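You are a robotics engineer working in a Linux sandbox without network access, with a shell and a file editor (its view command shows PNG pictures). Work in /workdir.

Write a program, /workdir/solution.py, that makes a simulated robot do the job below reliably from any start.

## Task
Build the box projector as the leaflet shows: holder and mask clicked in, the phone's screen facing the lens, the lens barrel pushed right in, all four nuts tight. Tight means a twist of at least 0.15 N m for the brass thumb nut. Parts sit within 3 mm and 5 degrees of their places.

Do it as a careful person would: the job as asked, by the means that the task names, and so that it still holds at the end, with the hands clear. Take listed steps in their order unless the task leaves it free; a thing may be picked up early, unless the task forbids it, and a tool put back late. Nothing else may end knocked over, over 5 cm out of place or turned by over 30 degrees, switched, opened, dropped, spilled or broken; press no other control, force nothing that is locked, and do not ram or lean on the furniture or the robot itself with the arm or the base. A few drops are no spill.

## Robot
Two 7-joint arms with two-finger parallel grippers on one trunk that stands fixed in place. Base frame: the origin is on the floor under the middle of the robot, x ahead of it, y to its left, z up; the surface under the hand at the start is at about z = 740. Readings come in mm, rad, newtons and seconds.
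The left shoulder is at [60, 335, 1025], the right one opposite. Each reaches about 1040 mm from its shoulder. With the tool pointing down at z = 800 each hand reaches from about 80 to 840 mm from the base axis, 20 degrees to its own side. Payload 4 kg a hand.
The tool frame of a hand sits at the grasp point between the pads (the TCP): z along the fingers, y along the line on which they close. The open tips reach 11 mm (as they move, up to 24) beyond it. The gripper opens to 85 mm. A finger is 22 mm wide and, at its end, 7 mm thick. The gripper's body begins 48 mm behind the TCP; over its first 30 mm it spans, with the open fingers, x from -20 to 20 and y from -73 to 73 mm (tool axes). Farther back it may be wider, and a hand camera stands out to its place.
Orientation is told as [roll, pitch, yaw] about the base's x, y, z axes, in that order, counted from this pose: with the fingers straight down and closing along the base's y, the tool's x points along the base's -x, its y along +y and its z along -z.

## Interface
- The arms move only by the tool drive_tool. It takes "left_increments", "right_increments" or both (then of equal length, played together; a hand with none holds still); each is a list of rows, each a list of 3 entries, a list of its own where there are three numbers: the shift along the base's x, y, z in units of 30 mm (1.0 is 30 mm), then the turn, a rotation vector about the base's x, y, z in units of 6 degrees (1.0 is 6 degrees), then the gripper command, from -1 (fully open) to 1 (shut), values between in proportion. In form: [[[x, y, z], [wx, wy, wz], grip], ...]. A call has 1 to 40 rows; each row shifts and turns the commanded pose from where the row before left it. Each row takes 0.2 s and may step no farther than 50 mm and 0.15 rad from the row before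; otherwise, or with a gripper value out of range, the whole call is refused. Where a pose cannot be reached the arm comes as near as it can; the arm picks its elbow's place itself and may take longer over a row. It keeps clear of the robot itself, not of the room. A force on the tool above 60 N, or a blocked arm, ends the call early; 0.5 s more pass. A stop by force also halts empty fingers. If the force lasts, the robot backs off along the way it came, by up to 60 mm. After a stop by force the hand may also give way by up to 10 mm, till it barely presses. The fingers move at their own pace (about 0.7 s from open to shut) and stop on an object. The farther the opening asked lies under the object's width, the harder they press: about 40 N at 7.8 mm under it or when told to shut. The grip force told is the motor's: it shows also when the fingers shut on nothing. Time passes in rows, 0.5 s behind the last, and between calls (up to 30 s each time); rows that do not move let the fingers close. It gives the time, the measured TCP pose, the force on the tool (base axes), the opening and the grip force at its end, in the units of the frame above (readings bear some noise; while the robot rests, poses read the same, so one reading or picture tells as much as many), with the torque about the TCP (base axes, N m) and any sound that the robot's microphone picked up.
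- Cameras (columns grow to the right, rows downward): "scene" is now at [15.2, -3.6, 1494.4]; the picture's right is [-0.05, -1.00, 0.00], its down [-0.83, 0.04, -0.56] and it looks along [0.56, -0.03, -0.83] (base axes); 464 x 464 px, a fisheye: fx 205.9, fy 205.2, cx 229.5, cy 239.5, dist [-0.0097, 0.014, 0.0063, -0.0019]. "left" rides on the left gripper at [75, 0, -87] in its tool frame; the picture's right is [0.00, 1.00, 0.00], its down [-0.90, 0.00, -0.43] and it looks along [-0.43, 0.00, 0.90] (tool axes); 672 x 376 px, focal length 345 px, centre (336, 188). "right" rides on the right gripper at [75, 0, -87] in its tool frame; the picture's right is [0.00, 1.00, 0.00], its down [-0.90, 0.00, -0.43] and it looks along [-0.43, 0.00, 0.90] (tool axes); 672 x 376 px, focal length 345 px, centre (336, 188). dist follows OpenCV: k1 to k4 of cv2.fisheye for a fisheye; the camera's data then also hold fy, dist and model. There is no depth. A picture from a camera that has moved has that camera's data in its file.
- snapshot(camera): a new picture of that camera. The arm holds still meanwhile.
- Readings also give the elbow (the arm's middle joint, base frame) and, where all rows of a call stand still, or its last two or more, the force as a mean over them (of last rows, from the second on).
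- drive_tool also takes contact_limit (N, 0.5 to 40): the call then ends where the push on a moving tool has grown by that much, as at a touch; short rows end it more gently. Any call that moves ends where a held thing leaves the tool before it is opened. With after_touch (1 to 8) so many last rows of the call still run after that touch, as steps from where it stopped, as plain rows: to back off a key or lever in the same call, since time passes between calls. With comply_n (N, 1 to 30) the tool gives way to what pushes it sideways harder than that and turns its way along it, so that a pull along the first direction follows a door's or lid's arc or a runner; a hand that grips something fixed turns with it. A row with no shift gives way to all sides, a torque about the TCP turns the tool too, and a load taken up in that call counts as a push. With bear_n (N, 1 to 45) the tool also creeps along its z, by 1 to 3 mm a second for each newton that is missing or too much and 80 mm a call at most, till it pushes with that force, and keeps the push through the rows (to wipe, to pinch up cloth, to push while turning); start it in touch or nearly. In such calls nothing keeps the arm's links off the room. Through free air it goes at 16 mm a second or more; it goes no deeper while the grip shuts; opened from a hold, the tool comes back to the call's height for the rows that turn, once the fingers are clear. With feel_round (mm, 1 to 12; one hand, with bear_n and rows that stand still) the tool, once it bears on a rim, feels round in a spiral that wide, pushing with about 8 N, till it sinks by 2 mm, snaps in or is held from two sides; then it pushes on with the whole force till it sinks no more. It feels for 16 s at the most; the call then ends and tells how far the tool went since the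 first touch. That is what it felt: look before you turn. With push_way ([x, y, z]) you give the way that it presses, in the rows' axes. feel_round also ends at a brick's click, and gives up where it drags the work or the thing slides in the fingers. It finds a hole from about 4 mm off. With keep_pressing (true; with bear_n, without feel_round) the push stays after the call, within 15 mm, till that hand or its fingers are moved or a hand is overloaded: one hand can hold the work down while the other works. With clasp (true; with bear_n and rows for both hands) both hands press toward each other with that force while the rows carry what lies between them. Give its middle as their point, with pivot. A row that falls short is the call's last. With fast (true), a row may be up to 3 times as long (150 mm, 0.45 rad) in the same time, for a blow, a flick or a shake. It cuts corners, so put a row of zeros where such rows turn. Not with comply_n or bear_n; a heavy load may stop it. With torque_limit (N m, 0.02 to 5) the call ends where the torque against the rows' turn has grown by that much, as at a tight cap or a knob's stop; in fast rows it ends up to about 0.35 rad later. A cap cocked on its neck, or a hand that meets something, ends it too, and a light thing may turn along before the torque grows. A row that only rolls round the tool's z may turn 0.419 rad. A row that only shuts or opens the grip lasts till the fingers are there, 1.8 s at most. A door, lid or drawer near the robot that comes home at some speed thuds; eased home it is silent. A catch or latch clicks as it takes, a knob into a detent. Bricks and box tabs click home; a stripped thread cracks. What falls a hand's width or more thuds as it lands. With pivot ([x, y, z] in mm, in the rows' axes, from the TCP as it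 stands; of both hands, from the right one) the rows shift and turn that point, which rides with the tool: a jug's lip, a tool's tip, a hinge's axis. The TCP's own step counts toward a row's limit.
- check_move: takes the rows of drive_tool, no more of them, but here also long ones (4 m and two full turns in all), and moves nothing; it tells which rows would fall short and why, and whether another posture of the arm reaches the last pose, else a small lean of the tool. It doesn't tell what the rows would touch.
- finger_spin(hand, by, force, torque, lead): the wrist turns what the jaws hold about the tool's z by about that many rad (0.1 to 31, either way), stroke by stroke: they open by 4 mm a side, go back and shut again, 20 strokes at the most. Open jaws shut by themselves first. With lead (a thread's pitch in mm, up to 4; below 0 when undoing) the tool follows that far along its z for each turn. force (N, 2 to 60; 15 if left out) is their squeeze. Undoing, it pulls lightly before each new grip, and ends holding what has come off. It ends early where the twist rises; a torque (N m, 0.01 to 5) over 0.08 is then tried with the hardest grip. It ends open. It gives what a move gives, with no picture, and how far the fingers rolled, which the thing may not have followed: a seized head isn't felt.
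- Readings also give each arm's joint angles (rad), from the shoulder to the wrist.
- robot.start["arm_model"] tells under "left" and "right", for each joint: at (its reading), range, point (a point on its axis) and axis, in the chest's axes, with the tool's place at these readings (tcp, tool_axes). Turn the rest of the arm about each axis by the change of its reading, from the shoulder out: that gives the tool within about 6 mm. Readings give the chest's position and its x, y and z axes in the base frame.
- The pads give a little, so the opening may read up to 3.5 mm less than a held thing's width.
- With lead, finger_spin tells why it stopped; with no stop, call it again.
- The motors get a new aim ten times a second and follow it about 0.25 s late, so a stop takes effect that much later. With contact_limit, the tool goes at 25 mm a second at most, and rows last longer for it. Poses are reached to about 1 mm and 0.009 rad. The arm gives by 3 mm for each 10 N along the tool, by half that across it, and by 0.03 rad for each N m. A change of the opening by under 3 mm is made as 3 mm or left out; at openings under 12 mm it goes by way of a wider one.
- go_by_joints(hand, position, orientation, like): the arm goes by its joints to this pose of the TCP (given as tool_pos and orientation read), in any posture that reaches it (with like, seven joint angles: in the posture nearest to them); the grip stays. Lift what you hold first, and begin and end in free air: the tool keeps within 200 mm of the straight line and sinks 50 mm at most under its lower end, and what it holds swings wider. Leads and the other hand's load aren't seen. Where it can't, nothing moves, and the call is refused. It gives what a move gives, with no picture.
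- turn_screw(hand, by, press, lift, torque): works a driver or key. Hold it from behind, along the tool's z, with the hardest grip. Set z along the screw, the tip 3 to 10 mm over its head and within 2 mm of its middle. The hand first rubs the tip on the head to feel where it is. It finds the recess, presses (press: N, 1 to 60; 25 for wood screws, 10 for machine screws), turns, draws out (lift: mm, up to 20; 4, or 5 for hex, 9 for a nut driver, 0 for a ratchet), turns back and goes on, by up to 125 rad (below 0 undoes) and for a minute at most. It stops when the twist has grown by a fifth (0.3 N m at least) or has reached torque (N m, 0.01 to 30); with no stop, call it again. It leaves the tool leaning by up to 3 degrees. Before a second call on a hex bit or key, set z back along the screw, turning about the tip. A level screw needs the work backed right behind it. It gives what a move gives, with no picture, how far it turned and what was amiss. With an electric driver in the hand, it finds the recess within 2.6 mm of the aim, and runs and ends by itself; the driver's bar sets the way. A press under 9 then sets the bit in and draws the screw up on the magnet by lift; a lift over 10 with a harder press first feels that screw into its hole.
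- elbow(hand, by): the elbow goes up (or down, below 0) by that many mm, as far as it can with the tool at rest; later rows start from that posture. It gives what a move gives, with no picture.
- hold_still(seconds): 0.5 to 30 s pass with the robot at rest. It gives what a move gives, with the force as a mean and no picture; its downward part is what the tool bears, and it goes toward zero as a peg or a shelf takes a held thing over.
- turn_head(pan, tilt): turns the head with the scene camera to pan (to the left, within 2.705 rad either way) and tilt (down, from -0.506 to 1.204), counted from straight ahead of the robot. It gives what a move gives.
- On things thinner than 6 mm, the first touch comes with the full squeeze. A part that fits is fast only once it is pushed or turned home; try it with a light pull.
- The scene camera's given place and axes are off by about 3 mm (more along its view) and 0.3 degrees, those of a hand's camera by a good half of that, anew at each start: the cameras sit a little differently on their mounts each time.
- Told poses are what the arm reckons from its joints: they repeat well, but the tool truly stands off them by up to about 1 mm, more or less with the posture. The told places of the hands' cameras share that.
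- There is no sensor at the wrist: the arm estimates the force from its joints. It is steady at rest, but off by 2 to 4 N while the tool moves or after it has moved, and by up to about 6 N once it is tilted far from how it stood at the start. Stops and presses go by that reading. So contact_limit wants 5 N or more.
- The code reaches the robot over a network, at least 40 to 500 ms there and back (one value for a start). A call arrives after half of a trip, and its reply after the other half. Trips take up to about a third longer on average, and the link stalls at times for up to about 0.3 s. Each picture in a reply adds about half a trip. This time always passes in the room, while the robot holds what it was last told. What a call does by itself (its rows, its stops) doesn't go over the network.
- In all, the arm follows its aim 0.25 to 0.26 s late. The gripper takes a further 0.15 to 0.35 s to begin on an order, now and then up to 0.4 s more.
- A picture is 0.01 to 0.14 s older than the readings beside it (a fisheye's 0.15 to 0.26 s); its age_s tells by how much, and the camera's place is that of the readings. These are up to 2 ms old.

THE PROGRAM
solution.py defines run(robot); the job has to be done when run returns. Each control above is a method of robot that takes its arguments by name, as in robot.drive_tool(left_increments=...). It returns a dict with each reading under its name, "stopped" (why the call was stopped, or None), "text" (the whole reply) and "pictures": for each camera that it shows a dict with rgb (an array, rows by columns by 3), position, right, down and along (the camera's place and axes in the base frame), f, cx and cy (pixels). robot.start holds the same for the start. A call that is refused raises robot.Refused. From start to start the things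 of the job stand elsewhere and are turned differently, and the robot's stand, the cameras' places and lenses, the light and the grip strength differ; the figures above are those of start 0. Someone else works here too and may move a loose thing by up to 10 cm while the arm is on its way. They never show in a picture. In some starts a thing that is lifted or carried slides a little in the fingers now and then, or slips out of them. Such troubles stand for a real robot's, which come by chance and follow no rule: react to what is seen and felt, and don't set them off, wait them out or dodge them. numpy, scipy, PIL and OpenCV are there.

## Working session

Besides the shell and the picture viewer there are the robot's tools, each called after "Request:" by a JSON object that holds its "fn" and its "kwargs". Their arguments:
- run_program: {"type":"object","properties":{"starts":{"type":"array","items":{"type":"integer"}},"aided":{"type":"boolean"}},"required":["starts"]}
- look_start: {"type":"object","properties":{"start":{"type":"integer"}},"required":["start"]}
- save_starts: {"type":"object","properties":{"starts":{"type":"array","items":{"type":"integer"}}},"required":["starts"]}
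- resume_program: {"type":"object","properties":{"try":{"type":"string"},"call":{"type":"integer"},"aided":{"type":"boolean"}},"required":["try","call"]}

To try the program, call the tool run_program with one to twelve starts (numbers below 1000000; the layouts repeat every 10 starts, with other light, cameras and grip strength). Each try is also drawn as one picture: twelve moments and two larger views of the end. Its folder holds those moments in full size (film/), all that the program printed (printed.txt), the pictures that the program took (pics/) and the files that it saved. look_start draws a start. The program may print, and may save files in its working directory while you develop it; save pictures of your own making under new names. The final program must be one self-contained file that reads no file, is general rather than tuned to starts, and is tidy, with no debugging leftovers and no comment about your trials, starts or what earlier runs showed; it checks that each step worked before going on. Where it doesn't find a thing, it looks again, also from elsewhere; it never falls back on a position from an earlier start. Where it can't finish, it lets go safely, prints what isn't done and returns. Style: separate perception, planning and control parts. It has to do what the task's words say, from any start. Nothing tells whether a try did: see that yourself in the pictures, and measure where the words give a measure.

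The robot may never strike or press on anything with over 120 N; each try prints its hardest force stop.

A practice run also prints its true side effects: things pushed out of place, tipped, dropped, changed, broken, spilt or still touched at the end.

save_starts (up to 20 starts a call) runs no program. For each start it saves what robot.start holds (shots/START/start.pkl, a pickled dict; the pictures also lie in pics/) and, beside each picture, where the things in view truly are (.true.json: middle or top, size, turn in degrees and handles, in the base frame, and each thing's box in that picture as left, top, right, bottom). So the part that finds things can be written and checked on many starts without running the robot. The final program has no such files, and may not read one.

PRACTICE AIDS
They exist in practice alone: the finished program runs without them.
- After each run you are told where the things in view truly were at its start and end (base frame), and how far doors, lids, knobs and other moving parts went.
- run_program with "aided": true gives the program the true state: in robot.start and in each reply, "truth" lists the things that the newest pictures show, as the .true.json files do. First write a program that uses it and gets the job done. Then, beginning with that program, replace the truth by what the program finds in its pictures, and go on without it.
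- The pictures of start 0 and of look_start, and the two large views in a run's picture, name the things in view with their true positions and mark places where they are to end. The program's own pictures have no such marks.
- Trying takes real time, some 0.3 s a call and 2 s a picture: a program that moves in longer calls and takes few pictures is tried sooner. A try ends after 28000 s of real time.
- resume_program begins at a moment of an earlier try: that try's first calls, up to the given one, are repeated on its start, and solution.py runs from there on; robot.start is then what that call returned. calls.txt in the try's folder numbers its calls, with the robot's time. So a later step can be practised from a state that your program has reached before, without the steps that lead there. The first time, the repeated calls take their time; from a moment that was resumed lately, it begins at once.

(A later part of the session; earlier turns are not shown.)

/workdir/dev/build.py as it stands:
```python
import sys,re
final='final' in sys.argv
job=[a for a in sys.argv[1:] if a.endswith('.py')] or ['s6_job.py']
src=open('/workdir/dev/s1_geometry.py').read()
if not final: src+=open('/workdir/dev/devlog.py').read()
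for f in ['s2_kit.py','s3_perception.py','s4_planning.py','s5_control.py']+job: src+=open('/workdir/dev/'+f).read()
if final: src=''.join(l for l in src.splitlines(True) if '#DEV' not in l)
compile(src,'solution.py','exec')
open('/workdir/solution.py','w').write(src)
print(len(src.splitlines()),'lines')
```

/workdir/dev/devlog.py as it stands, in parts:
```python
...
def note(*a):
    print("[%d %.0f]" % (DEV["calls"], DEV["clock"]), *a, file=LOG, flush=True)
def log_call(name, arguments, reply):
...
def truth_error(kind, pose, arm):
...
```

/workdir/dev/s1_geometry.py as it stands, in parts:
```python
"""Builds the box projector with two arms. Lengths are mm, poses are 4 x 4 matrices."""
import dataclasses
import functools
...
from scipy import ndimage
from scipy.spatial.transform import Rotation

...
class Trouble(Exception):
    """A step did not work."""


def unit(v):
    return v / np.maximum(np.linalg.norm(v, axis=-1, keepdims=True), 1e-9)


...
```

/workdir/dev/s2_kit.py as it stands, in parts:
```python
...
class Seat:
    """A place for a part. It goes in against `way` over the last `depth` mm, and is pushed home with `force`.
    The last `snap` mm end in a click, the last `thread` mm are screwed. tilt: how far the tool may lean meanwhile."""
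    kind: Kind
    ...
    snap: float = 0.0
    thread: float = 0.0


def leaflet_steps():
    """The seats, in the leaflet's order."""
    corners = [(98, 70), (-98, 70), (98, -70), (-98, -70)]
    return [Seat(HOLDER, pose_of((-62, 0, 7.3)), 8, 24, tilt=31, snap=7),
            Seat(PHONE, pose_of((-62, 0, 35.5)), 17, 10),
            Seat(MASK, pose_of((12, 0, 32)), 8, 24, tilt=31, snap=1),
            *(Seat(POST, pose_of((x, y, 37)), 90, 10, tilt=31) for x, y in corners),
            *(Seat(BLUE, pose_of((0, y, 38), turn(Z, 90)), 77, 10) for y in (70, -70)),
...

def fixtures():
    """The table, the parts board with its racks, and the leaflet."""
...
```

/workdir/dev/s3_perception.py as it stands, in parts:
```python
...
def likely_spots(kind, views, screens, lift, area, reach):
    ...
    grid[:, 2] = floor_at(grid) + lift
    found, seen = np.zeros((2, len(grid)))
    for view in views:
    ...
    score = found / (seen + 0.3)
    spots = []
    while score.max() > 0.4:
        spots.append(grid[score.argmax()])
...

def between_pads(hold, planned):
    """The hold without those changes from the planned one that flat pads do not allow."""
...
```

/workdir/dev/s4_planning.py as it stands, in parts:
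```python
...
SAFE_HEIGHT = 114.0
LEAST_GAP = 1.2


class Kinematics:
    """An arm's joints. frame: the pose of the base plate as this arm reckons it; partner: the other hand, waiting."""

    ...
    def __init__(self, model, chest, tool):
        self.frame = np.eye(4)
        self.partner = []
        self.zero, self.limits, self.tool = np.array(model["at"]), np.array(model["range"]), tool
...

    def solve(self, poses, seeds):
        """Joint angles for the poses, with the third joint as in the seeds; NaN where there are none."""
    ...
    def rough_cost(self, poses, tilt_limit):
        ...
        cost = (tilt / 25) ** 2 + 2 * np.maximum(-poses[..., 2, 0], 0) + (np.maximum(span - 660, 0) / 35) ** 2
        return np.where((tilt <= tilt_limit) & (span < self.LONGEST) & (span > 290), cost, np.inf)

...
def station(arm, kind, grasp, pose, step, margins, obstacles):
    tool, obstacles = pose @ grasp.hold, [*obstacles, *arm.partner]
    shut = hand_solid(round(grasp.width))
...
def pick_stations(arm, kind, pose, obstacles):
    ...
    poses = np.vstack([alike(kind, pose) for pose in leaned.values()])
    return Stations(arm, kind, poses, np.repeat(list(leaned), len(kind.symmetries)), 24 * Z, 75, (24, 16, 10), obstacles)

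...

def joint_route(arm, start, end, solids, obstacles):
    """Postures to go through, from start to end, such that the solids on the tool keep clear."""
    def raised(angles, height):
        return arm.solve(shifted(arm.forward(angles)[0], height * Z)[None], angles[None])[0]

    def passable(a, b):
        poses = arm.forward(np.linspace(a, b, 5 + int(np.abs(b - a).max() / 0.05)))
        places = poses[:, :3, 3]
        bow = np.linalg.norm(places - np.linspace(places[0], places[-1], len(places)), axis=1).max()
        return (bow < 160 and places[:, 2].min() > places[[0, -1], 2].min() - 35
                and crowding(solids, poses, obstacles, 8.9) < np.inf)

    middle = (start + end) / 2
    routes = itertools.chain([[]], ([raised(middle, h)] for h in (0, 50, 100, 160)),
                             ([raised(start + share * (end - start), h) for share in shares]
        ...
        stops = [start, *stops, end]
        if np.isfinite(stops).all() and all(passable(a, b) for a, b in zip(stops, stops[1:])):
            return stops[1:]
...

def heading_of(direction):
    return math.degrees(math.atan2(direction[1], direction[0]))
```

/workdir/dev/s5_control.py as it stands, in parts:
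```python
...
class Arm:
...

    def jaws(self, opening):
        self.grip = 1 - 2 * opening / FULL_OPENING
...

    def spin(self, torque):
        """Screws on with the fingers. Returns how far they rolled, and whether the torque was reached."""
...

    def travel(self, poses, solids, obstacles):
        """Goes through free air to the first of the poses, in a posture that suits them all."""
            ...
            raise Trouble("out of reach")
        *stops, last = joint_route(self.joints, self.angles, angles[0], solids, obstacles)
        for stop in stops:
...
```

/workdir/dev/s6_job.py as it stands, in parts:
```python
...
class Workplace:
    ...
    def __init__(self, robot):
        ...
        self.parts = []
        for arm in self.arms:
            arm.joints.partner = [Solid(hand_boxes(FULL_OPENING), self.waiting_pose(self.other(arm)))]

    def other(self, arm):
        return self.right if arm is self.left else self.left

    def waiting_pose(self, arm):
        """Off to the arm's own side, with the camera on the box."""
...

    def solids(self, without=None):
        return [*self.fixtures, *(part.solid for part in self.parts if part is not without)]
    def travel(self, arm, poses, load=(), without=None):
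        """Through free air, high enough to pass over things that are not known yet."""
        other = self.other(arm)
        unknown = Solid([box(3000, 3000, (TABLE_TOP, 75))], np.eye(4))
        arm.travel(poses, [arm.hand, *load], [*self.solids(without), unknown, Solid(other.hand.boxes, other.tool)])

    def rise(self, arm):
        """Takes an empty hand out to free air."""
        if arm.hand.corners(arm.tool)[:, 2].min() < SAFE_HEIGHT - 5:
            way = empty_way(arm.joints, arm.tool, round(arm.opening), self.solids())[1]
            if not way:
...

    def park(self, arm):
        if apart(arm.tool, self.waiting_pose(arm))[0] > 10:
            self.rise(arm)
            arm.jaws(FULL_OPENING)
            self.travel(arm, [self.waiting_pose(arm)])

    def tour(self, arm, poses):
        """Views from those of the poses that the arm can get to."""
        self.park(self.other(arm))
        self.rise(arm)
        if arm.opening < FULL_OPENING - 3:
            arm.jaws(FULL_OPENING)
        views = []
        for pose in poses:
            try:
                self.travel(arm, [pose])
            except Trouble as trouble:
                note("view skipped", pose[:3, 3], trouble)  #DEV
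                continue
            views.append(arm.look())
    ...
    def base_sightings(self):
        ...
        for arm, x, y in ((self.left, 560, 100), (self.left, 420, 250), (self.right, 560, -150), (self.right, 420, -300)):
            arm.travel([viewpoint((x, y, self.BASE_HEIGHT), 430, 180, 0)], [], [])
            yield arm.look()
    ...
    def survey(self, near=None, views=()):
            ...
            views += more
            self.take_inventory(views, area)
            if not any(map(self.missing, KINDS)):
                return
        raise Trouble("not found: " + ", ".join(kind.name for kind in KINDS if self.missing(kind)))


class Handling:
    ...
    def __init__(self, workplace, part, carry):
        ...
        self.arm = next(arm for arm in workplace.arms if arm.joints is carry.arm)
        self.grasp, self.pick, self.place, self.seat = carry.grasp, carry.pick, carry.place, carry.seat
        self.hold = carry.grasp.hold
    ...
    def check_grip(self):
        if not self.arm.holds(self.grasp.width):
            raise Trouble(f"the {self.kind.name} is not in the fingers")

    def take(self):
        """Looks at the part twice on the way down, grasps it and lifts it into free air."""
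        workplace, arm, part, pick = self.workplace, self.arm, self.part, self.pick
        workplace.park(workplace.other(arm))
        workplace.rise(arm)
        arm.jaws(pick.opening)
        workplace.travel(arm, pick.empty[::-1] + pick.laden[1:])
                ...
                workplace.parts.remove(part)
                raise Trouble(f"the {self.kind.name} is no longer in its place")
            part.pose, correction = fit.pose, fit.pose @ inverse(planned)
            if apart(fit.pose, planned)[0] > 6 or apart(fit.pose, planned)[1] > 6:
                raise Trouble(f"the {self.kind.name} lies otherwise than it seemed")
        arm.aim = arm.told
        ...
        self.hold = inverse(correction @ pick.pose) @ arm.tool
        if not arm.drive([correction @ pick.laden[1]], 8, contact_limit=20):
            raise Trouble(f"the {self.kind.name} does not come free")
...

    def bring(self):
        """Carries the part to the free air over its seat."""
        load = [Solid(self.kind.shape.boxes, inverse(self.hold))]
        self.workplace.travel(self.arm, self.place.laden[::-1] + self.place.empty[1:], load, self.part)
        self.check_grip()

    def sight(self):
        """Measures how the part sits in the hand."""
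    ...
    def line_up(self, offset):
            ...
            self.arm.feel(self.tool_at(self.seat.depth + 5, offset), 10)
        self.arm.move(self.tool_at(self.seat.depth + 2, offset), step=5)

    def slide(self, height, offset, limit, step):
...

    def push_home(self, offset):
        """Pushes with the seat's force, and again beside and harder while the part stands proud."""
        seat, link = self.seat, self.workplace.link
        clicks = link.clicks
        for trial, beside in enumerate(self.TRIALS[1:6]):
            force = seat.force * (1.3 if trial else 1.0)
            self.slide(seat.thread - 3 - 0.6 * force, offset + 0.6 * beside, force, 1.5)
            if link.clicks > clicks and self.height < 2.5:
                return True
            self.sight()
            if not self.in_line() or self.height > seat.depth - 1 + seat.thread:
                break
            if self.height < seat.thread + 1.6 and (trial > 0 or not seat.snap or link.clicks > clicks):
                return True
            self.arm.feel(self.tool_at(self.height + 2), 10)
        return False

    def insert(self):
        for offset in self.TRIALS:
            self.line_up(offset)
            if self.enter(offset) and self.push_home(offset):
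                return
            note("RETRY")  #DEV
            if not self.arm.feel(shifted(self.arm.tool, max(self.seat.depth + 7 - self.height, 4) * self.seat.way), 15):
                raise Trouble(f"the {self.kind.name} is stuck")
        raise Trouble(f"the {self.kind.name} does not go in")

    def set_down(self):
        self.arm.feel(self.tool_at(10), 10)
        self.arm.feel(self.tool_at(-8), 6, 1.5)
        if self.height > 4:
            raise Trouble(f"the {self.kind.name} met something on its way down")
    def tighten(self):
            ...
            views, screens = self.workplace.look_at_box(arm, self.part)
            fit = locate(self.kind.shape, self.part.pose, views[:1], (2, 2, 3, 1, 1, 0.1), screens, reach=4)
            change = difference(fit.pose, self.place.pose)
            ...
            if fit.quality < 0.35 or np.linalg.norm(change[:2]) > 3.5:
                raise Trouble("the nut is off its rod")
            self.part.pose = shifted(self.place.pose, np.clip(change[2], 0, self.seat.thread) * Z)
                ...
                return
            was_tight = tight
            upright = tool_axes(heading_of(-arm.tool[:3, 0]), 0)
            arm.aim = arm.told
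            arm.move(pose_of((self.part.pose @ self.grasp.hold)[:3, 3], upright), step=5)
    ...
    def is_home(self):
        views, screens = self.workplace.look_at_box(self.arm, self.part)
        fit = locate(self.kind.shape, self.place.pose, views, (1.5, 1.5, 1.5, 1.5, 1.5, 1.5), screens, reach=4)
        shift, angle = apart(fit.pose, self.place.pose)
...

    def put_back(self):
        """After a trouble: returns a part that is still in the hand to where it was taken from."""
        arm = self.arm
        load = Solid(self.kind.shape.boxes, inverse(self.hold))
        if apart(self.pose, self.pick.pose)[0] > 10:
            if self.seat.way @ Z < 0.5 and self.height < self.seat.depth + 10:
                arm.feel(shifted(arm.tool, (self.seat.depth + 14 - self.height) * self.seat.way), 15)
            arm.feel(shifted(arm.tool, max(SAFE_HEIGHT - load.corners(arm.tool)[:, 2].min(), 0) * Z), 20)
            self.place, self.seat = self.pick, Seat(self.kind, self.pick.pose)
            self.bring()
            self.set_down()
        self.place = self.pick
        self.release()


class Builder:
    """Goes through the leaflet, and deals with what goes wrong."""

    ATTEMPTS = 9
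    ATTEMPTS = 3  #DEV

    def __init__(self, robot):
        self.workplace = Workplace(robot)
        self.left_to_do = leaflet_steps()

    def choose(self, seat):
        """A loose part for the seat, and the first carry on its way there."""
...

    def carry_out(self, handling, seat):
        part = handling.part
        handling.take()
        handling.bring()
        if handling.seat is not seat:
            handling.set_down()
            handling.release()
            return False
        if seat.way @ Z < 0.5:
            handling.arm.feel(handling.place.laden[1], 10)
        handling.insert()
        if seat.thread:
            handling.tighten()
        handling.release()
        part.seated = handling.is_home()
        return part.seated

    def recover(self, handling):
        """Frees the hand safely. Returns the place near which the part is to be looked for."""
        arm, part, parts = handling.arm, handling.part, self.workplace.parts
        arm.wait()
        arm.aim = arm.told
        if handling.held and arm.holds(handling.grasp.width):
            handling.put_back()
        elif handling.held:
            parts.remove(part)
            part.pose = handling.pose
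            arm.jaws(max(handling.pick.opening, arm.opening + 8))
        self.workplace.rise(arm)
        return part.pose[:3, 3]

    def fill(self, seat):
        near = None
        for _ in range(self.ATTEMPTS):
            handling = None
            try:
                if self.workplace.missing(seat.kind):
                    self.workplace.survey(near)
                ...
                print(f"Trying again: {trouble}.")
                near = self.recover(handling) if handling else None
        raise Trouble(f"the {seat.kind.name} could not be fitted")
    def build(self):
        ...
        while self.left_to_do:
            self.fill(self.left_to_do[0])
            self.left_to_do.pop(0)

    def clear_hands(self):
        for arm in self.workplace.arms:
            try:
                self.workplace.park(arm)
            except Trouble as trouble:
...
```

View /workdir/runs/015_start103/film.png

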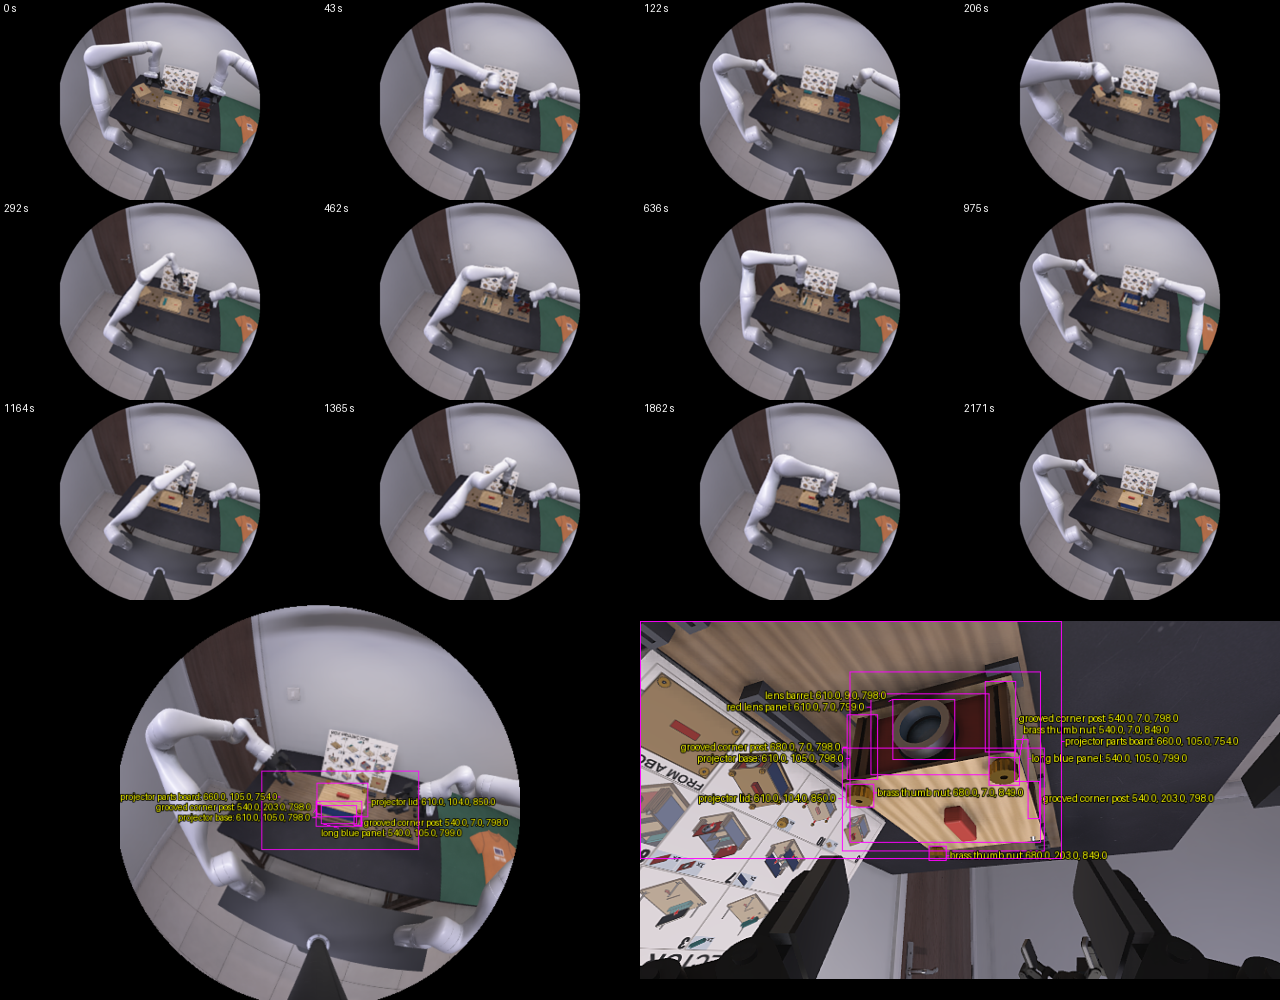

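```bash
cd /workdir/dev; python - <<'E'
from ed import *
# ---------------- geometry
sub('s1_geometry.py','''    """A step did not work."""
''','''    """A step did not work."""


class Gone(Trouble):
    """A part is not where it was, on the table or in the fingers."""
''')
# ---------------- kit
sub('s2_kit.py','''    The last `snap` mm end in a click, the last `thread` mm are screwed. tilt: how far the tool may lean meanwhile."""''',
'''    The last `snap` mm end in a click, the last `thread` mm are screwed, a `pocket` has to be felt for.
    tilt: how far the tool may lean meanwhile."""''')
sub('s2_kit.py','''    thread: float = 0.0

''','''    thread: float = 0.0
    pocket: bool = False

    def height_of(self, pose):
        """How far a part is from home along the way in; infinite if it is off that way."""
        offset = (pose - self.pose)[:3, 3]
        return offset @ self.way if np.linalg.norm(np.cross(offset, self.way)) < 6 and offset @ self.way > -5 else np.inf

''')
sub('s2_kit.py','90, 10, tilt=31)','90, 10, tilt=31, pocket=True)')
sub('s2_kit.py','''def fixtures():''','''def freeing_step(kind, pose):
    """The first move that takes a part away from where it is."""
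    for seat in leaflet_steps():
        if seat.kind is kind and seat.height_of(pose) < seat.depth:
            return (seat.depth + 14 - seat.height_of(pose)) * seat.way
    return 24 * Z


def fixtures():''')
# ---------------- perception
cut('s3_perception.py','    found, seen = np.zeros((2, len(grid)))','    spots = []','''    masks = [functools.reduce(np.logical_or, (view.colours[colour] for colour in kind.shape.paint)) for view in views]
    shares = np.array([view.at(cv2.blur(mask.astype(np.float32), (9, 9)), grid) * view.inside(view.project(grid))
                       for view, mask in zip(views, masks)])
    grid, shares = grid[shares.max(0) > 0.4], shares[:, shares.max(0) > 0.4]
    shown = np.array([view.shows(grid, screens) for view in views])
    score = (shown * shares).sum(0) / (shown.sum(0) + 0.3)
''')
sub('s3_perception.py','    while score.max() > 0.4:','    while score.max(initial=0) > 0.4:')
sub('s3_perception.py','''def between_pads(''','''def find_seated(kind, pose, views, screens):
    """The fit of a part that should sit at the pose. It is taken to do so unless the pictures speak against it."""
    fits = [refine(kind.shape, pose, views, np.full(6, 0.4), screens, spans=(3, 2, 2)),
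            locate(kind.shape, pose, views, np.full(6, 2.0), screens, reach=6)]
    return max(fits, key=lambda fit: fit.quality + 0.12 * (fit is fits[0]))


def between_pads(''')
# ---------------- planning
f='s4_planning.py'
sub(f,'''frame: the pose of the base plate as this arm reckons it; partner: the other hand, waiting."""''','''frame: the pose of the base plate as this arm reckons it; shunned: tool poses that have failed."""''')
sub(f,'self.partner = []','self.shunned = []')
sub(f,'''    def solve(self, poses, seeds):''','''    def skeleton(self, angles):
        """Points along the upper arm and the forearm, for all the postures."""
        links = self.links(np.atleast_2d(angles))
        shoulder, elbow, wrist = (links[:, k, :3] @ np.r_[self.points[k], 1] for k in (1, 3, 5))
        return np.r_[np.linspace(shoulder, elbow, 9), np.linspace(elbow, wrist, 8)].reshape(-1, 3)

    def solve(self, poses, seeds):''')
sub(f,'''        return np.where((tilt <= tilt_limit)''','''        for failed in self.shunned:
            near = np.linalg.norm(poses[..., :3, 3] - failed[:3, 3], axis=-1) < 40
            cost = cost + 6 * near * ((poses[..., :3, :3] * failed[:3, :3]).sum((-1, -2)) > 2.9)
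        return np.where((tilt <= tilt_limit)''')
sub(f,'tool, obstacles = pose @ grasp.hold, [*obstacles, *arm.partner]','tool = pose @ grasp.hold')
sub(f,'''    return Stations(arm, kind, poses, np.repeat(list(leaned), len(kind.symmetries)), 24 * Z, 75, (24, 16, 10), obstacles)''',
'''    extra = np.repeat(list(leaned), len(kind.symmetries))
    return Stations(arm, kind, poses, extra, freeing_step(kind, pose), 75, (24, 16, 10), obstacles)''')
sub(f,'''def joint_route(arm, start, end, solids, obstacles):
    """Postures to go through, from start to end, such that the solids on the tool keep clear."""''','''def joint_route(arm, start, end, solids, obstacles, other_skeleton):
    """Postures to go through, from start to end, such that the solids on the tool and the two arms keep clear."""
    least = min(ARMS_APART, cdist(arm.skeleton(start), other_skeleton).min() - 5)
''')
sub(f,'''        poses = arm.forward(np.linspace(a, b, 5 + int(np.abs(b - a).max() / 0.05)))
''','''        postures = np.linspace(a, b, 5 + int(np.abs(b - a).max() / 0.05))
        poses = arm.forward(postures)
''')
sub(f,'''                and crowding(solids, poses, obstacles, 8.9) < np.inf)''','''                and crowding(solids, poses, obstacles, 8.9) < np.inf and cdist(arm.skeleton(postures), other_skeleton).min() > least)''')
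sub(f,'LEAST_GAP = 1.2\n','LEAST_GAP = 1.2\nARMS_APART = 110.0\n')
sub('s1_geometry.py','from scipy.spatial.transform','from scipy.spatial.distance import cdist\nfrom scipy.spatial.transform')
sub(f,'''def heading_of(direction):''','''def lookouts(arm, worker, carry, obstacles):
    """Poses for the free hand, the best first: they see much of the part, and across the working camera's sight."""
    shape, place, hand = carry.seat.kind.shape, carry.place, hand_solid(FULL_OPENING)
    busy = hand_solid(place.opening)
    swept = [*along(place.empty[::-1]), *along(place.laden)]
    if carry.seat.thread:
        swept += [turned(place.laden[0], turn(Z, angle)) for angle in range(0, 360, 15)]
    skeleton = worker.skeleton(worker.posture(np.array(place.empty + place.laden[1:]))[1])
    rated = []
    for distance, heading in itertools.product((320, 380), range(0, 360, 15)):
        tool = viewpoint(np.r_[place.pose[:2, 3] / 2, 70], distance, heading, -38)
        if arm.span(tool) > arm.LONGEST - 15 or crowding([hand], tool[None], obstacles, 8.9) == np.inf:
            continue
        strain, angles = arm.posture(tool[None])
        if strain == np.inf or cdist(arm.skeleton(angles), skeleton).min() < ARMS_APART + 25:
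            continue
        if busy.gap(Solid(hand.boxes, tool), np.array(swept), 30.0) < 30:
            continue
        worth, eye = 1 / (1 + strain / 8), apply(tool, CAMERA_AT)
        for working in place.laden[:2]:
            pose = working @ inverse(carry.grasp.hold)
            points = apply(pose, shape.edges_from(apply(inverse(pose), eye))[:, :3])
            hidden = [solid.hides(points, eye) for solid in (Solid(shape.boxes, pose), Solid(busy.boxes, working), *obstacles)]
            sights = np.array([eye, apply(working, CAMERA_AT)]) - pose[:3, 3]
            across = np.linalg.norm(np.cross(*unit(sights)))
            worth *= math.sqrt(5 + np.sum(~np.any(hidden, axis=0))) * across / np.linalg.norm(sights[0])
        rated.append((worth, tool))
    return [tool for _, tool in sorted(rated, key=lambda rating: -rating[0])]


def heading_of(direction):''')
# ---------------- control
f='s5_control.py'
sub(f,'''    def jaws(self, opening):''','''    def feel_round(self, way, force):
        """Presses along the way and feels round in a small spiral, until the load has sunk or is held."""
        self.drive([], rest=2, bear_n=force, feel_round=3, push_way=(self.joints.frame[:3, :3] @ way).tolist())
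        self.aim = self.told

    def jaws(self, opening):''')
sub(f,'def travel(self, poses, solids, obstacles):','def travel(self, poses, solids, obstacles, other):')
sub(f,'''        *stops, last = joint_route(self.joints, self.angles, angles[0], solids, obstacles)''','''        obstacles = [*obstacles, Solid(other.hand.boxes, other.tool)]
        *stops, last = joint_route(self.joints, self.angles, angles[0], solids, obstacles, other.joints.skeleton(other.angles))''')
# ---------------- job
f='s6_job.py'
cut(f,'''        for arm in self.arms:
            arm.joints.partner''','    def other(self','\n')
cut(f,'    def waiting_pose(','    def solids(','')
cut(f,'''        other = self.other(arm)
        unknown''','    def rise(','''        unknown = Solid([box(3000, 3000, (TABLE_TOP, 75))], np.eye(4))
        arm.travel(poses, [arm.hand, *load], [*self.solids(without), unknown], self.other(arm))

''')
cut(f,'    def park(','    def tour(','''    def park(self, arm):
        """Takes the hand out to its own side, open."""
        aside = inverse(arm.joints.frame) @ pose_of((380, 560 if arm is self.left else -560, 1060), tool_axes(180, 0))
        if apart(arm.tool, aside)[0] > 10:
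            self.rise(arm)
            arm.open_wide()
            self.travel(arm, [aside])

    def watch(self, arm, carry, part):
        """Brings the free hand's camera to bear on the seat."""
        other = self.other(arm)
        for pose in lookouts(other.joints, arm.joints, carry, self.solids(part))[:6]:
            try:
                note("watch", pose[:3, 3], heading_of(pose[:3, 0]))  #DEV
                return self.travel(other, [pose])
            except Trouble:
                continue

''')
sub(f,'''        if arm.opening < FULL_OPENING - 3:
            arm.jaws(FULL_OPENING)
''','''        arm.open_wide()
''')
sub('s5_control.py','''    def spin(self''','''    def open_wide(self):
        if self.opening < FULL_OPENING - 3:
            self.jaws(FULL_OPENING)

    def spin(self''')
sub(f,'''            arm.travel([viewpoint((x, y, self.BASE_HEIGHT), 430, 180, 0)], [], [])''','''            self.park(self.other(arm))
            self.travel(arm, [viewpoint((x, y, self.BASE_HEIGHT), 430, 180, 0)])''')
sub(f,'''        self.grasp, self.pick, self.place, self.seat = carry.grasp''','''        self.carry = carry
        self.grasp, self.pick, self.place, self.seat = carry.grasp''')
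sub(f,'raise Trouble(f"the {self.kind.name} is not in the fingers")','raise Gone(f"the {self.kind.name} is not in the fingers")')
sub(f,'raise Trouble(f"the {self.kind.name} is no longer in its place")','raise Gone(f"the {self.kind.name} is no longer in its place")')
sub(f,'raise Trouble(f"the {self.kind.name} lies otherwise than it seemed")','raise Gone(f"the {self.kind.name} lies otherwise than it seemed")')
sub(f,'"""Looks at the part twice on the way down, grasps it and lifts it into free air."""','"""Looks at the part twice on the way down, and grasps it."""')
cut(f,'''        if not arm.drive([correction @ pick.laden[1]]''','    def bring(','''
    def stays_in_seat(self):
        """Whether the part was grasped in its seat, the right way round. If so, it is pushed home from there."""
        home = min(alike(self.kind, self.seat.pose), key=lambda pose: apart(pose, self.pose)[1])
        if self.seat.height_of(self.pose) >= self.seat.depth + self.seat.thread / 2 or apart(home, self.pose)[1] > 8:
            return False
        self.place = self.carry.place = dataclasses.replace(self.pick, pose=home)
        return True

    def lift(self):
        correction = self.arm.tool @ inverse(self.pick.laden[0])
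        if not self.arm.drive([correction @ self.pick.laden[1]], 8, contact_limit=20):
            raise Trouble(f"the {self.kind.name} does not come free")
        self.arm.drive([correction @ self.pick.laden[2]])
        self.check_grip()

''')
sub(f,'''        self.workplace.travel(self.arm, self.place.laden[::-1] + self.place.empty[1:], load, self.part)
        self.check_grip()
''','''        self.workplace.travel(self.arm, self.place.laden[::-1] + self.place.empty[1:], load, self.part)
        self.part.pose = self.pose
        self.check_grip()
''')
sub(f,'''        self.arm.move(self.tool_at(self.seat.depth + 2, offset), step=5)
''','''        slip = difference(inverse(self.hold) @ self.grasp.hold, np.eye(4))
        if self.seat.thread and (abs(slip[0] + math.radians(slip[4]) * self.rim) > 2.2 or abs(slip[4]) > 6):
            raise Gone("the nut sits askew in the fingers")
        self.arm.move(self.tool_at(self.seat.depth + 2, offset), step=5)
''')
sub(f,'''        slip = difference(inverse(self.hold) @ self.grasp.hold, np.eye(4))
        if self.seat.thread and (abs(slip[0] + math.radians(slip[4]) * self.rim) > 2.2 or abs(slip[4]) > 6):''','''        in_hand = inverse(self.hold)
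        if self.seat.thread and (abs(in_hand[0, 3]) > 2.2 or abs(in_hand[0, 2]) > 0.1):''')
cut(f,'    def push_home(','    def set_down(','''    def push_home(self, offset):
        """Pushes with the seat's force, and again harder if the part stands proud or has not clicked."""
        seat, link = self.seat, self.workplace.link
        clicks = link.clicks
        for force in (seat.force, 1.3 * seat.force):
            self.slide(seat.thread - 3 - 0.6 * force, offset, force, 1.5)
            if seat.pocket and self.height < 7:
                self.arm.feel_round(-seat.way, force)
                note("  felt round", difference(self.pose, self.place.pose))  #DEV
            if link.clicks > clicks and self.height < 2.5:
                return True
            self.sight()
            if not self.in_line() or self.height > seat.depth - 1 + seat.thread:
                break
            if self.height < seat.thread + 1.6 and (force > seat.force or not seat.snap or link.clicks > clicks):
                return True
        return False

    def insert(self):
        for trial, offset in enumerate(self.TRIALS):
            if self.seat.pocket and self.seat.pose[0, 3] < 0 < self.seat.pose[1, 3] and trial == 0: offset = np.array([1.5, 0.5])  #DEV
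            if trial > 0 or self.height > self.seat.depth + 4:
                self.line_up(offset)
            if (self.height < self.seat.depth - 5 or self.enter(offset)) and self.push_home(offset):
                return
            note("RETRY")  #DEV
            if not self.arm.feel(shifted(self.arm.tool, max(self.seat.depth + 7 - self.height, 4) * self.seat.way), 15):
                raise Trouble(f"the {self.kind.name} is stuck")
        raise Trouble(f"the {self.kind.name} does not go in")

''')
sub(f,'''views[:1], (2, 2, 3, 1, 1, 0.1), screens, reach=4)''','''views, (1, 1, 3, 0.5, 0.5, 0.1), screens, reach=4)''')
sub(f,'''raise Trouble("the nut is off its rod")''','''self.workplace.parts.remove(self.part)
                raise Gone("the nut is off its rod")''')
sub(f,'''            was_tight = tight
''','''            was_tight = tight
            if SHORT_SPINS and rolled > 8 and self.seat.pose[:2, 3].max() > 0: return  #DEV
''')
sub('devlog.py','DEV = {','SHORT_SPINS = True\nDEV = {')
cut(f,'''        fit = locate(self.kind.shape, self.place.pose, views, (1.5''','    def put_back(','''        fit = find_seated(self.kind, self.place.pose, views, screens)
        shift, angle = apart(fit.pose, self.place.pose)
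        note("HOME", self.kind.name, difference(fit.pose, self.place.pose), "q %.2f" % fit.quality, fit.count, truth_error(self.kind, self.place.pose, self.arm))  #DEV
        home = fit.quality > 0.4 and shift < 3 and angle < 4.5
        home = home or bool(SHORT_SPINS and self.seat.thread)  #DEV
        self.part.pose = self.place.pose if home else fit.pose
        return home

''')
cut(f,'    def put_back(','class Builder','''    def put_back(self):
        """After a trouble: returns a part that is still in the hand to where it was taken from."""
        arm, seat = self.arm, self.seat
        if apart(self.pose, self.pick.pose)[0] > 10:
            if seat.height_of(self.pose) < seat.depth + 10:
                arm.feel(shifted(arm.tool, (seat.depth + 14 - self.height) * seat.way), 15)
            lowest = apply(self.pose, self.kind.shape.corners)[:, 2].min()
            arm.feel(shifted(arm.tool, max(SAFE_HEIGHT - lowest, 0) * Z), 20)
            self.place, self.seat = self.pick, Seat(self.kind, self.pick.pose)
            self.workplace.park(self.workplace.other(arm))
            self.bring()
            self.set_down()
        self.place = self.pick
        self.release()

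    def let_go(self):
        """Opens the hand; a part that is still in it is first lowered onto what lies below."""
        arm = self.arm
        if arm.holds(self.grasp.width):
            arm.feel(shifted(arm.tool, (TABLE_TOP - self.pose[2, 3]) * Z), 6, 3)
        self.part.pose, self.held = self.pose, False
        arm.jaws(min(max(self.pick.opening, arm.opening + 8), FULL_OPENING))
        self.workplace.parts.remove(self.part)


''')
cut(f,'    def carry_out(','    def fill(','''    def carry_out(self, handling, seat):
        """Takes the part to its seat or to a stop on the way there. True if it is home."""
        part = handling.part
        handling.take()
        if handling.seat is not seat or not handling.stays_in_seat():
            handling.lift()
            handling.bring()
        if handling.seat is not seat:
            handling.set_down()
            handling.release()
            return False
        self.workplace.watch(handling.arm, handling.carry, part)
        if seat.way @ Z < 0.5 and seat.height_of(handling.pose) > seat.depth:
            handling.arm.feel(handling.place.laden[1], 10)
        handling.insert()
        if seat.thread:
            handling.tighten()
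        handling.release()
        part.seated = handling.is_home()
        return part.seated

    def recover(self, handling, trouble):
        """Frees the hand safely. Returns the place near which the part is to be looked for."""
        arm = handling.arm
        arm.wait()
        arm.aim = arm.told
        if not isinstance(trouble, Gone):
            arm.joints.shunned.append((handling.place if handling.held else handling.pick).empty[0])
        if handling.held and arm.holds(handling.grasp.width):
            with contextlib.suppress(Trouble):
                handling.put_back()
        if handling.held:
            handling.let_go()
        self.workplace.rise(arm)
        return handling.part.pose[:3, 3]

''')
sub(f,'self.recover(handling) if','self.recover(handling, trouble) if')
sub('s1_geometry.py','import dataclasses','import contextlib\nimport dataclasses')
sub(f,'''            self.fill(self.left_to_do[0])
''','''            try: self.fill(self.left_to_do[0])  #DEV
            except Trouble as trouble: note("GAVE UP", trouble)  #DEV
            if False:  #DEV
                pass  #DEV
''')
sub(f,'''            if False:  #DEV
                pass  #DEV
''','''            self.left_to_do.pop(0); continue  #DEV
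            self.fill(self.left_to_do[0])
''')
sub(f,'''            self.take_inventory(views, area)
            if not any(map(self.missing, KINDS)):
                return
''','''            self.take_inventory(views, area)
            if not any(map(self.missing, KINDS)):
                return
            if near is not None and len(views) > 8: break  #DEV
''')
sub('devlog.py','"[%d %.0f]" % (DEV["calls"], DEV["clock"])','"[%d %.0f %.0f %.0f]" % (DEV["calls"], DEV["clock"], time.time() - DEV["t0"], time.process_time())')
E
grep -n "Gone\|partner" s*.py | head -20; python build.py; time python mock.py 3; grep -c . /tmp/mock/log.txt; grep 'CARRY\|watch\|TROUBLE\|GAVE\|skipped\|REFUSED' /tmp/mock/log.txt
```

```text
s1_geometry.py:28:class Gone(Trouble):
s6_job.py:211:            raise Gone(f"the {self.kind.name} is not in the fingers")
s6_job.py:230:                raise Gone(f"the {self.kind.name} is no longer in its place")
s6_job.py:233:                raise Gone(f"the {self.kind.name} lies otherwise than it seemed")
s6_job.py:290:            raise Gone("the nut sits askew in the fingers")
s6_job.py:359:                raise Gone("the nut is off its rod")
s6_job.py:468:        if not isinstance(trouble, Gone):
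1976 lines
Trying again: no free way for the arm.
Trying again: no free way for the arm.
Trying again: no free way for the arm.
Trying again: no free way for the arm.
Trying again: no free way for the arm.
Trying again: no free way for the arm.
Trying again: no free way for the arm.
Trying again: no free way for the arm.
Trying again: no free way for the arm.
Trying again: no free way for the arm.
Trying again: no free way for the arm.
Trying again: no free way for the arm.
The projector is built.
dry run ok 572 calls 748 s
590
[33 64 0 2] view skipped [ -0.    -4.56 191.61] out of reach
[64 117 2 3] CARRY holder left [-74.48 149.18   3.63] -> [-62.    0.    7.3]
[77 135 2 3] watch [ -31.   -173.67  190.61] -90.00000000000003
[94 159 2 3] CARRY phone left [105. 155.  17.] -> [-62.    0.   35.5]
[111 191 3 4] watch [136.75 -44.95 190.61] -15.000000000000009
[131 212 3 4] CARRY mask right [365. -68.  29.] -> [12.  0. 32.]
[147 236 3 4] watch [   6.   -173.67  190.61] -90.00000000000003
[164 256 4 5] CARRY post left [-411.41  -61.22   28.12] -> [98. 70. 37.]
[179 278 4 5] watch [ 135.83 -115.4   190.61] -60.00000000000006
[204 301 4 5] CARRY post left [-397.   -120.02   18.67] -> [-98.  70.  37.]
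[218 323 4 5] watch [ -49.   -138.67  190.61] -90.00000000000003
[244 350 5 6] CARRY post left [ -65.27 -222.25   19.8 ] -> [ 98. -70.  37.]
[259 375 5 6] watch [   4.05 -202.75  190.61] -105.0
[259 375 5 6] watch [  49.   -208.67  190.61] -90.00000000000003
[259 375 5 6] watch [ 135.83 -185.4   190.61] -60.00000000000006
[284 398 5 6] CARRY post left [-317.16 -129.86   18.54] -> [-98. -70.  37.]
[298 420 5 6] watch [ -49.   -208.67  190.61] -90.00000000000003
[324 447 6 7] CARRY blue panel right [335. 132.  26.] -> [ 0. 70. 38.]
[339 469 6 7] watch [  86.83 -115.4   190.61] -60.00000000000006
[363 491 7 8] CARRY blue panel right [335. 176.  26.] -> [  0. -70.  38.]
[377 513 7 8] watch [  44.95 -202.75  190.61] -75.00000000000004
[377 513 7 8] watch [  86.83 -185.4   190.61] -60.00000000000006
[377 513 7 8] watch [ 122.8  -157.8   190.61] -44.99999999999997
[377 513 7 8] watch [  -0.   -208.67  190.61] -90.00000000000003
[401 534 7 8] CARRY lens panel right [365.  15.  26.] -> [98.  0. 38.]
[415 556 7 8] watch [  93.95 -167.75  190.61] -75.00000000000004
[439 578 8 9] CARRY plain red panel right [365.  86.  26.] -> [-98.   0.  38.]
[454 603 8 9] watch [-216.75   44.95  190.61] 165.00000000000003
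[478 625 8 9] CARRY lens barrel right [225. -49.  21.] -> [95.  0. 38.]
[492 647 9 10] watch [  92.45 -167.75  190.61] -75.00000000000004
[517 670 9 10] CARRY lid left [-399.13  102.93    0.2 ] -> [ 0.  0. 89.]
[533 695 9 10] watch [ -44.95 -167.75  190.61] -105.0
[556 724 12 13] CARRY nut left [-229.35   63.17   -4.74] -> [98. 70. 88.]
[556 724 12 13] TROUBLE no free way for the arm
[557 725 15 16] CARRY nut left [-229.35   63.17   -4.74] -> [98. 70. 88.]
[557 725 15 16] TROUBLE no free way for the arm
[558 726 18 19] CARRY nut left [-229.35   63.17   -4.74] -> [98. 70. 88.]
[558 726 18 19] TROUBLE no free way for the arm
[559 727 18 19] GAVE UP the nut could not be fitted
[559 727 20 21] CARRY nut left [-177.78  -19.97   -5.77] -> [-98.  70.  88.]
[559 727 20 21] TROUBLE no free way for the arm
[560 728 22 23] CARRY nut left [-167.79   41.11   -5.87] -> [-98.  70.  88.]
[560 728 22 23] TROUBLE no free way for the arm
[561 729 25 26] CARRY nut left [-177.78  -19.97   -5.77] -> [-98.  70.  88.]
[561 729 25 26] TROUBLE no free way for the arm
[562 730 25 26] GAVE UP the nut could not be fitted
[562 730 27 28] CARRY nut left [-229.35   63.17   -4.74] -> [ 98. -70.  88.]
[562 730 27 28] TROUBLE no free way for the arm
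[563 730 30 31] CARRY nut left [-167.79   41.11   -5.87] -> [ 98. -70.  88.]
[563 730 30 31] TROUBLE no free way for the arm
[564 731 32 33] CARRY nut left [-229.35   63.17   -4.74] -> [ 98. -70.  88.]
[564 731 32 33] TROUBLE no free way for the arm
[565 732 32 33] GAVE UP the nut could not be fitted
[565 732 35 36] CARRY nut left [-229.35   63.17   -4.74] -> [-98. -70.  88.]
[565 732 35 36] TROUBLE no free way for the arm
[566 733 38 39] CARRY nut left [-229.35   63.17   -4.74] -> [-98. -70.  88.]
[566 733 38 39] TROUBLE no free way for the arm
[567 734 41 42] CARRY nut left [-229.35   63.17   -4.74] -> [-98. -70.  88.]
[567 734 41 42] TROUBLE no free way for the arm
[568 735 41 42] GAVE UP the nut could not be fitted
real	0m41.805s
user	0m40.778s
sys	0m1.017s
```

```bash
cd /workdir/dev; python - <<'E'
from ed import *
f='s4_planning.py'
cut(f,'''    def raised(angles, height):''','    def passable','''    def drawn_back(share, up, inward):
        angles = start + share * (end - start)
        pose = arm.forward(angles)[0]
        shift = up * Z + inward * unit((arm.shoulder - pose[:3, 3]) * (1, 1, 0))
        return arm.solve(shifted(pose, shift)[None], angles[None])[0]

''')
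cut(f,'''    middle = (start + end) / 2
    routes''','''        if np.isfinite(stops).all()''','''    detours = ((0, 0), (50, 0), (100, 0), (30, 90), (160, 0), (100, 100), (50, 180))
    for shares, detour in [((), ()), *itertools.product(((0.5,), (0.25, 0.75), (0,), (1,), (0, 0.5, 1)), detours)]:
        stops = [start, *(drawn_back(share, *detour) for share in shares), end]
''')
f='s6_job.py'
sub(f,'''        workplace.park(workplace.other(arm))
        workplace.rise(arm)
''','''        workplace.make_room(arm)
''')
sub(f,'''        self.park(self.other(arm))
        self.rise(arm)
''','''        self.make_room(arm)
''')
sub(f,'''    def watch(self''','''    def make_room(self, arm):
        """Gets the arm ready to go anywhere. If it is in the other one's way, it is parked first."""
        self.rise(arm)
        try:
            self.park(self.other(arm))
        except Trouble:
            self.park(arm)
            self.park(self.other(arm))

    def watch(self''')
sub(f,'''            way = empty_way(arm.joints, arm.tool, round(arm.opening), self.solids())[1]''','''            other = self.other(arm)
            way = empty_way(arm.joints, arm.tool, round(arm.opening), [*self.solids(), Solid(other.hand.boxes, other.tool)])[1]''')
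sub(f,'''        for arm in self.workplace.arms:
            try:
                self.workplace.park(arm)''','''        for arm in self.workplace.arms:
            try:
                self.workplace.make_room(self.workplace.other(arm))''')
E
python build.py; for i in 3 4; do (mkdir -p /tmp/m$i; sed "s#/tmp/mock#/tmp/m$i#g" mock.py > /tmp/mock$i.py; python /tmp/mock$i.py $i; grep 'CARRY\|watch\|TROUBLE\|GAVE\|skipped\|REFUSED' /tmp/m$i/log.txt | cut -c1-90 > /tmp/m$i/out) & done; wait; paste /tmp/m3/out /tmp/m4/out | expand -t 100
```

```text
1984 lines
The projector is built.
dry run ok 737 calls 1345 s
The projector is built.
dry run ok 772 calls 1390 s
[33 64 0 1] view skipped [ -0.    -4.56 191.61] out of reach                                        [66 118 2 3] CARRY holder left [-36.41 179.99   2.77] -> [-62.    0.    7.3]
[64 117 2 2] CARRY holder left [-74.48 149.18   3.63] -> [-62.    0.    7.3]                        [79 136 2 3] watch [ -31.   -173.67  190.61] -90.00000000000003
[77 135 2 3] watch [ -31.   -173.67  190.61] -90.00000000000003                                     [95 156 3 3] CARRY phone left [105. 155.  17.] -> [-62.    0.   35.5]
[94 159 3 3] CARRY phone left [105. 155.  17.] -> [-62.    0.   35.5]                               [110 180 3 4] watch [ -31.   -173.67  190.61] -90.00000000000003
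[111 191 3 4] watch [136.75 -44.95 190.61] -15.000000000000009                                      [130 201 3 4] CARRY mask right [365. -68.  29.] -> [12.  0. 32.]
[131 212 3 4] CARRY mask right [365. -68.  29.] -> [12.  0. 32.]                                    [146 225 4 4] watch [   6.   -173.67  190.61] -90.00000000000003
[147 236 4 4] watch [   6.   -173.67  190.61] -90.00000000000003                                    [163 245 4 5] CARRY post right [-212.28 -233.48   19.72] -> [98. 70. 37.]
[164 256 4 5] CARRY post left [-411.41  -61.22   28.12] -> [98. 70. 37.]                            [177 266 4 5] watch [  93.95 -132.75  190.61] -75.00000000000004
[179 278 4 5] watch [ 135.83 -115.4   190.61] -60.00000000000006                                    [202 289 5 5] CARRY post left [-442.02 -145.2    19.45] -> [-98.  70.  37.]
[204 301 5 5] CARRY post left [-397.   -120.02   18.67] -> [-98.  70.  37.]                         [217 312 5 6] watch [ -49.   -138.67  190.61] -90.00000000000003
[218 323 5 5] watch [ -49.   -138.67  190.61] -90.00000000000003                                    [242 334 5 6] CARRY post left [-343.35 -119.38   18.25] -> [ 98. -70.  37.]
[244 350 5 6] CARRY post left [ -65.27 -222.25   19.8 ] -> [ 98. -70.  37.]                         [256 356 6 6] watch [   4.05 -202.75  190.61] -105.0
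[259 375 5 6] watch [   4.05 -202.75  190.61] -105.0                                                [283 387 6 7] CARRY post left [-324.19 -157.27  -11.8 ] -> [   0.   -159.14   19.  ]
[286 406 6 6] CARRY post left [-317.16 -129.86   18.54] -> [-98. -70.  37.]                         [304 432 6 7] CARRY post left [   0.01 -159.16   19.03] -> [-98. -70.  37.]
[302 436 6 7] watch [ -49.   -208.67  190.61] -90.00000000000003                                    [319 456 7 7] watch [ -93.95 -202.75  190.61] -105.0
[328 463 7 7] CARRY blue panel right [335. 132.  26.] -> [ 0. 70. 38.]                              [346 486 8 8] CARRY blue panel right [335. 132.  26.] -> [ 0. 70. 38.]
[343 485 7 8] watch [  86.83 -115.4   190.61] -60.00000000000006                                    [361 509 8 8] watch [  86.83 -115.4   190.61] -60.00000000000006
[367 507 7 8] CARRY blue panel right [335. 176.  26.] -> [  0. -70.  38.]                           [386 535 8 9] CARRY blue panel right [335. 176.  26.] -> [  0. -70.  38.]
[381 529 8 8] watch [  44.95 -202.75  190.61] -75.00000000000004                                    [400 556 9 9] watch [  44.95 -202.75  190.61] -75.00000000000004
[406 554 8 9] CARRY lens panel right [365.  15.  26.] -> [98.  0. 38.]                              [426 586 9 9] CARRY lens panel right [365.  15.  26.] -> [98.  0. 38.]
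[421 580 8 9] watch [  93.95 -167.75  190.61] -75.00000000000004                                    [442 616 9 10] watch [  93.95 -167.75  190.61] -75.00000000000004
[445 602 9 9] CARRY plain red panel right [365.  86.  26.] -> [-98.   0.  38.]                      [466 637 9 10] CARRY plain red panel right [365.  86.  26.] -> [-98.   0.  38.]
[460 627 9 10] watch [-216.75   44.95  190.61] 165.00000000000003                                   [480 659 10 10] watch [-216.75  -44.95  190.61] -165.00000000000003
[484 649 10 10] CARRY lens barrel right [225. -49.  21.] -> [95.  0. 38.]                           [504 681 10 11] CARRY lens barrel right [225. -49.  21.] -> [95.  0. 38.]
[498 671 10 10] watch [  92.45 -167.75  190.61] -75.00000000000004                                  [518 702 11 11] watch [  92.45 -167.75  190.61] -75.00000000000004
[523 694 10 11] CARRY lid left [-399.13  102.93    0.2 ] -> [ 0.  0. 89.]                           [543 726 11 11] CARRY lid left [-322.78  101.6    -0.77] -> [ 0.  0. 89.]
[539 719 10 11] watch [ -44.95 -167.75  190.61] -105.0                                              [559 751 11 12] watch [ -44.95 -167.75  190.61] -105.0
[560 740 14 15] CARRY nut left [-229.35   63.17   -4.74] -> [98. 70. 88.]                           [580 772 14 14] CARRY nut left [-168.78  133.26   -5.76] -> [98. 70. 88.]
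[575 766 14 15] watch [  93.95 -132.75  190.61] -75.00000000000004                                  [595 798 14 15] watch [  93.95 -132.75  190.61] -75.00000000000004
[602 883 16 17] CARRY nut left [-177.78  -19.97   -5.77] -> [-98.  70.  88.]                        [622 915 16 16] CARRY nut left [-168.64   41.18   -5.68] -> [-98.  70.  88.]
[616 905 17 17] watch [ -49.   -138.67  190.61] -90.00000000000003                                  [636 937 16 17] watch [ -49.   -138.67  190.61] -90.00000000000003
[644 1026 18 19] CARRY nut left [-167.79   41.11   -5.87] -> [ 98. -70.  88.]                       [663 1054 17 17] CARRY nut left [-213.64  -35.46   -5.64] -> [ 98. -70.  88.]
[660 1056 18 19] watch [   4.05 -202.75  190.61] -105.0                                             [678 1080 17 18] watch [   4.05 -202.75  190.61] -105.0
[689 1181 19 20] CARRY nut left [-195.58 -184.91  -13.75] -> [-98. -70.  88.]                       [707 1205 19 20] CARRY nut right [-206.92 -109.02  -14.05] -> [   0.  -157.3  -14. ]
[705 1211 20 20] watch [  73.8  -157.8   190.61] -44.99999999999997                                 [726 1239 20 21] CARRY nut left [   0.04 -157.26  -13.96] -> [-98. -70.  88.]
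                                                                                                    [742 1264 21 21] watch [  37.83 -185.4   190.61] -60.00000000000006
```

```bash
cd /workdir/dev; cat > mockall <<'E'
#!/bin/bash
one(){ i=$1; mkdir -p /tmp/m$i; sed "s#/tmp/mock#/tmp/m$i#g" /workdir/dev/mock.py > /tmp/mock$i.py; echo "$i: $(python /tmp/mock$i.py $i 2>&1 | tail -5 | tr '\n' ' ') watches $(grep -c watch /tmp/m$i/log.txt) carries $(grep -c CARRY /tmp/m$i/log.txt) $(grep 'TROUBLE\|GAVE' /tmp/m$i/log.txt | head -3)"; }
export -f one; echo ${@:-0 1 2 3 4 5 6 7 8 9} | tr ' ' '\n' | xargs -P2 -I{} bash -c 'one {}'
E
chmod +x mockall; ./mockall 0 1 2 5 6 7 8 9
```

```text
1: The projector is built. dry run ok 734 calls 1334 s  watches 17 carries 17 
0: The projector is built. dry run ok 771 calls 1392 s  watches 17 carries 19 
2: The projector is built. dry run ok 750 calls 1344 s  watches 17 carries 18 
5: The projector is built. dry run ok 750 calls 1364 s  watches 17 carries 18 
7: The projector is built. dry run ok 751 calls 1354 s  watches 17 carries 18 
6: The projector is built. dry run ok 743 calls 1329 s  watches 17 carries 18 
9: The projector is built. dry run ok 729 calls 1301 s  watches 17 carries 17 
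8: Trying again: no way to bring a nut to its place. The projector is built. dry run ok 806 calls 1461 s  watches 17 carries 19 [728 1252 24 24] TROUBLE no way to bring a nut to its place
```

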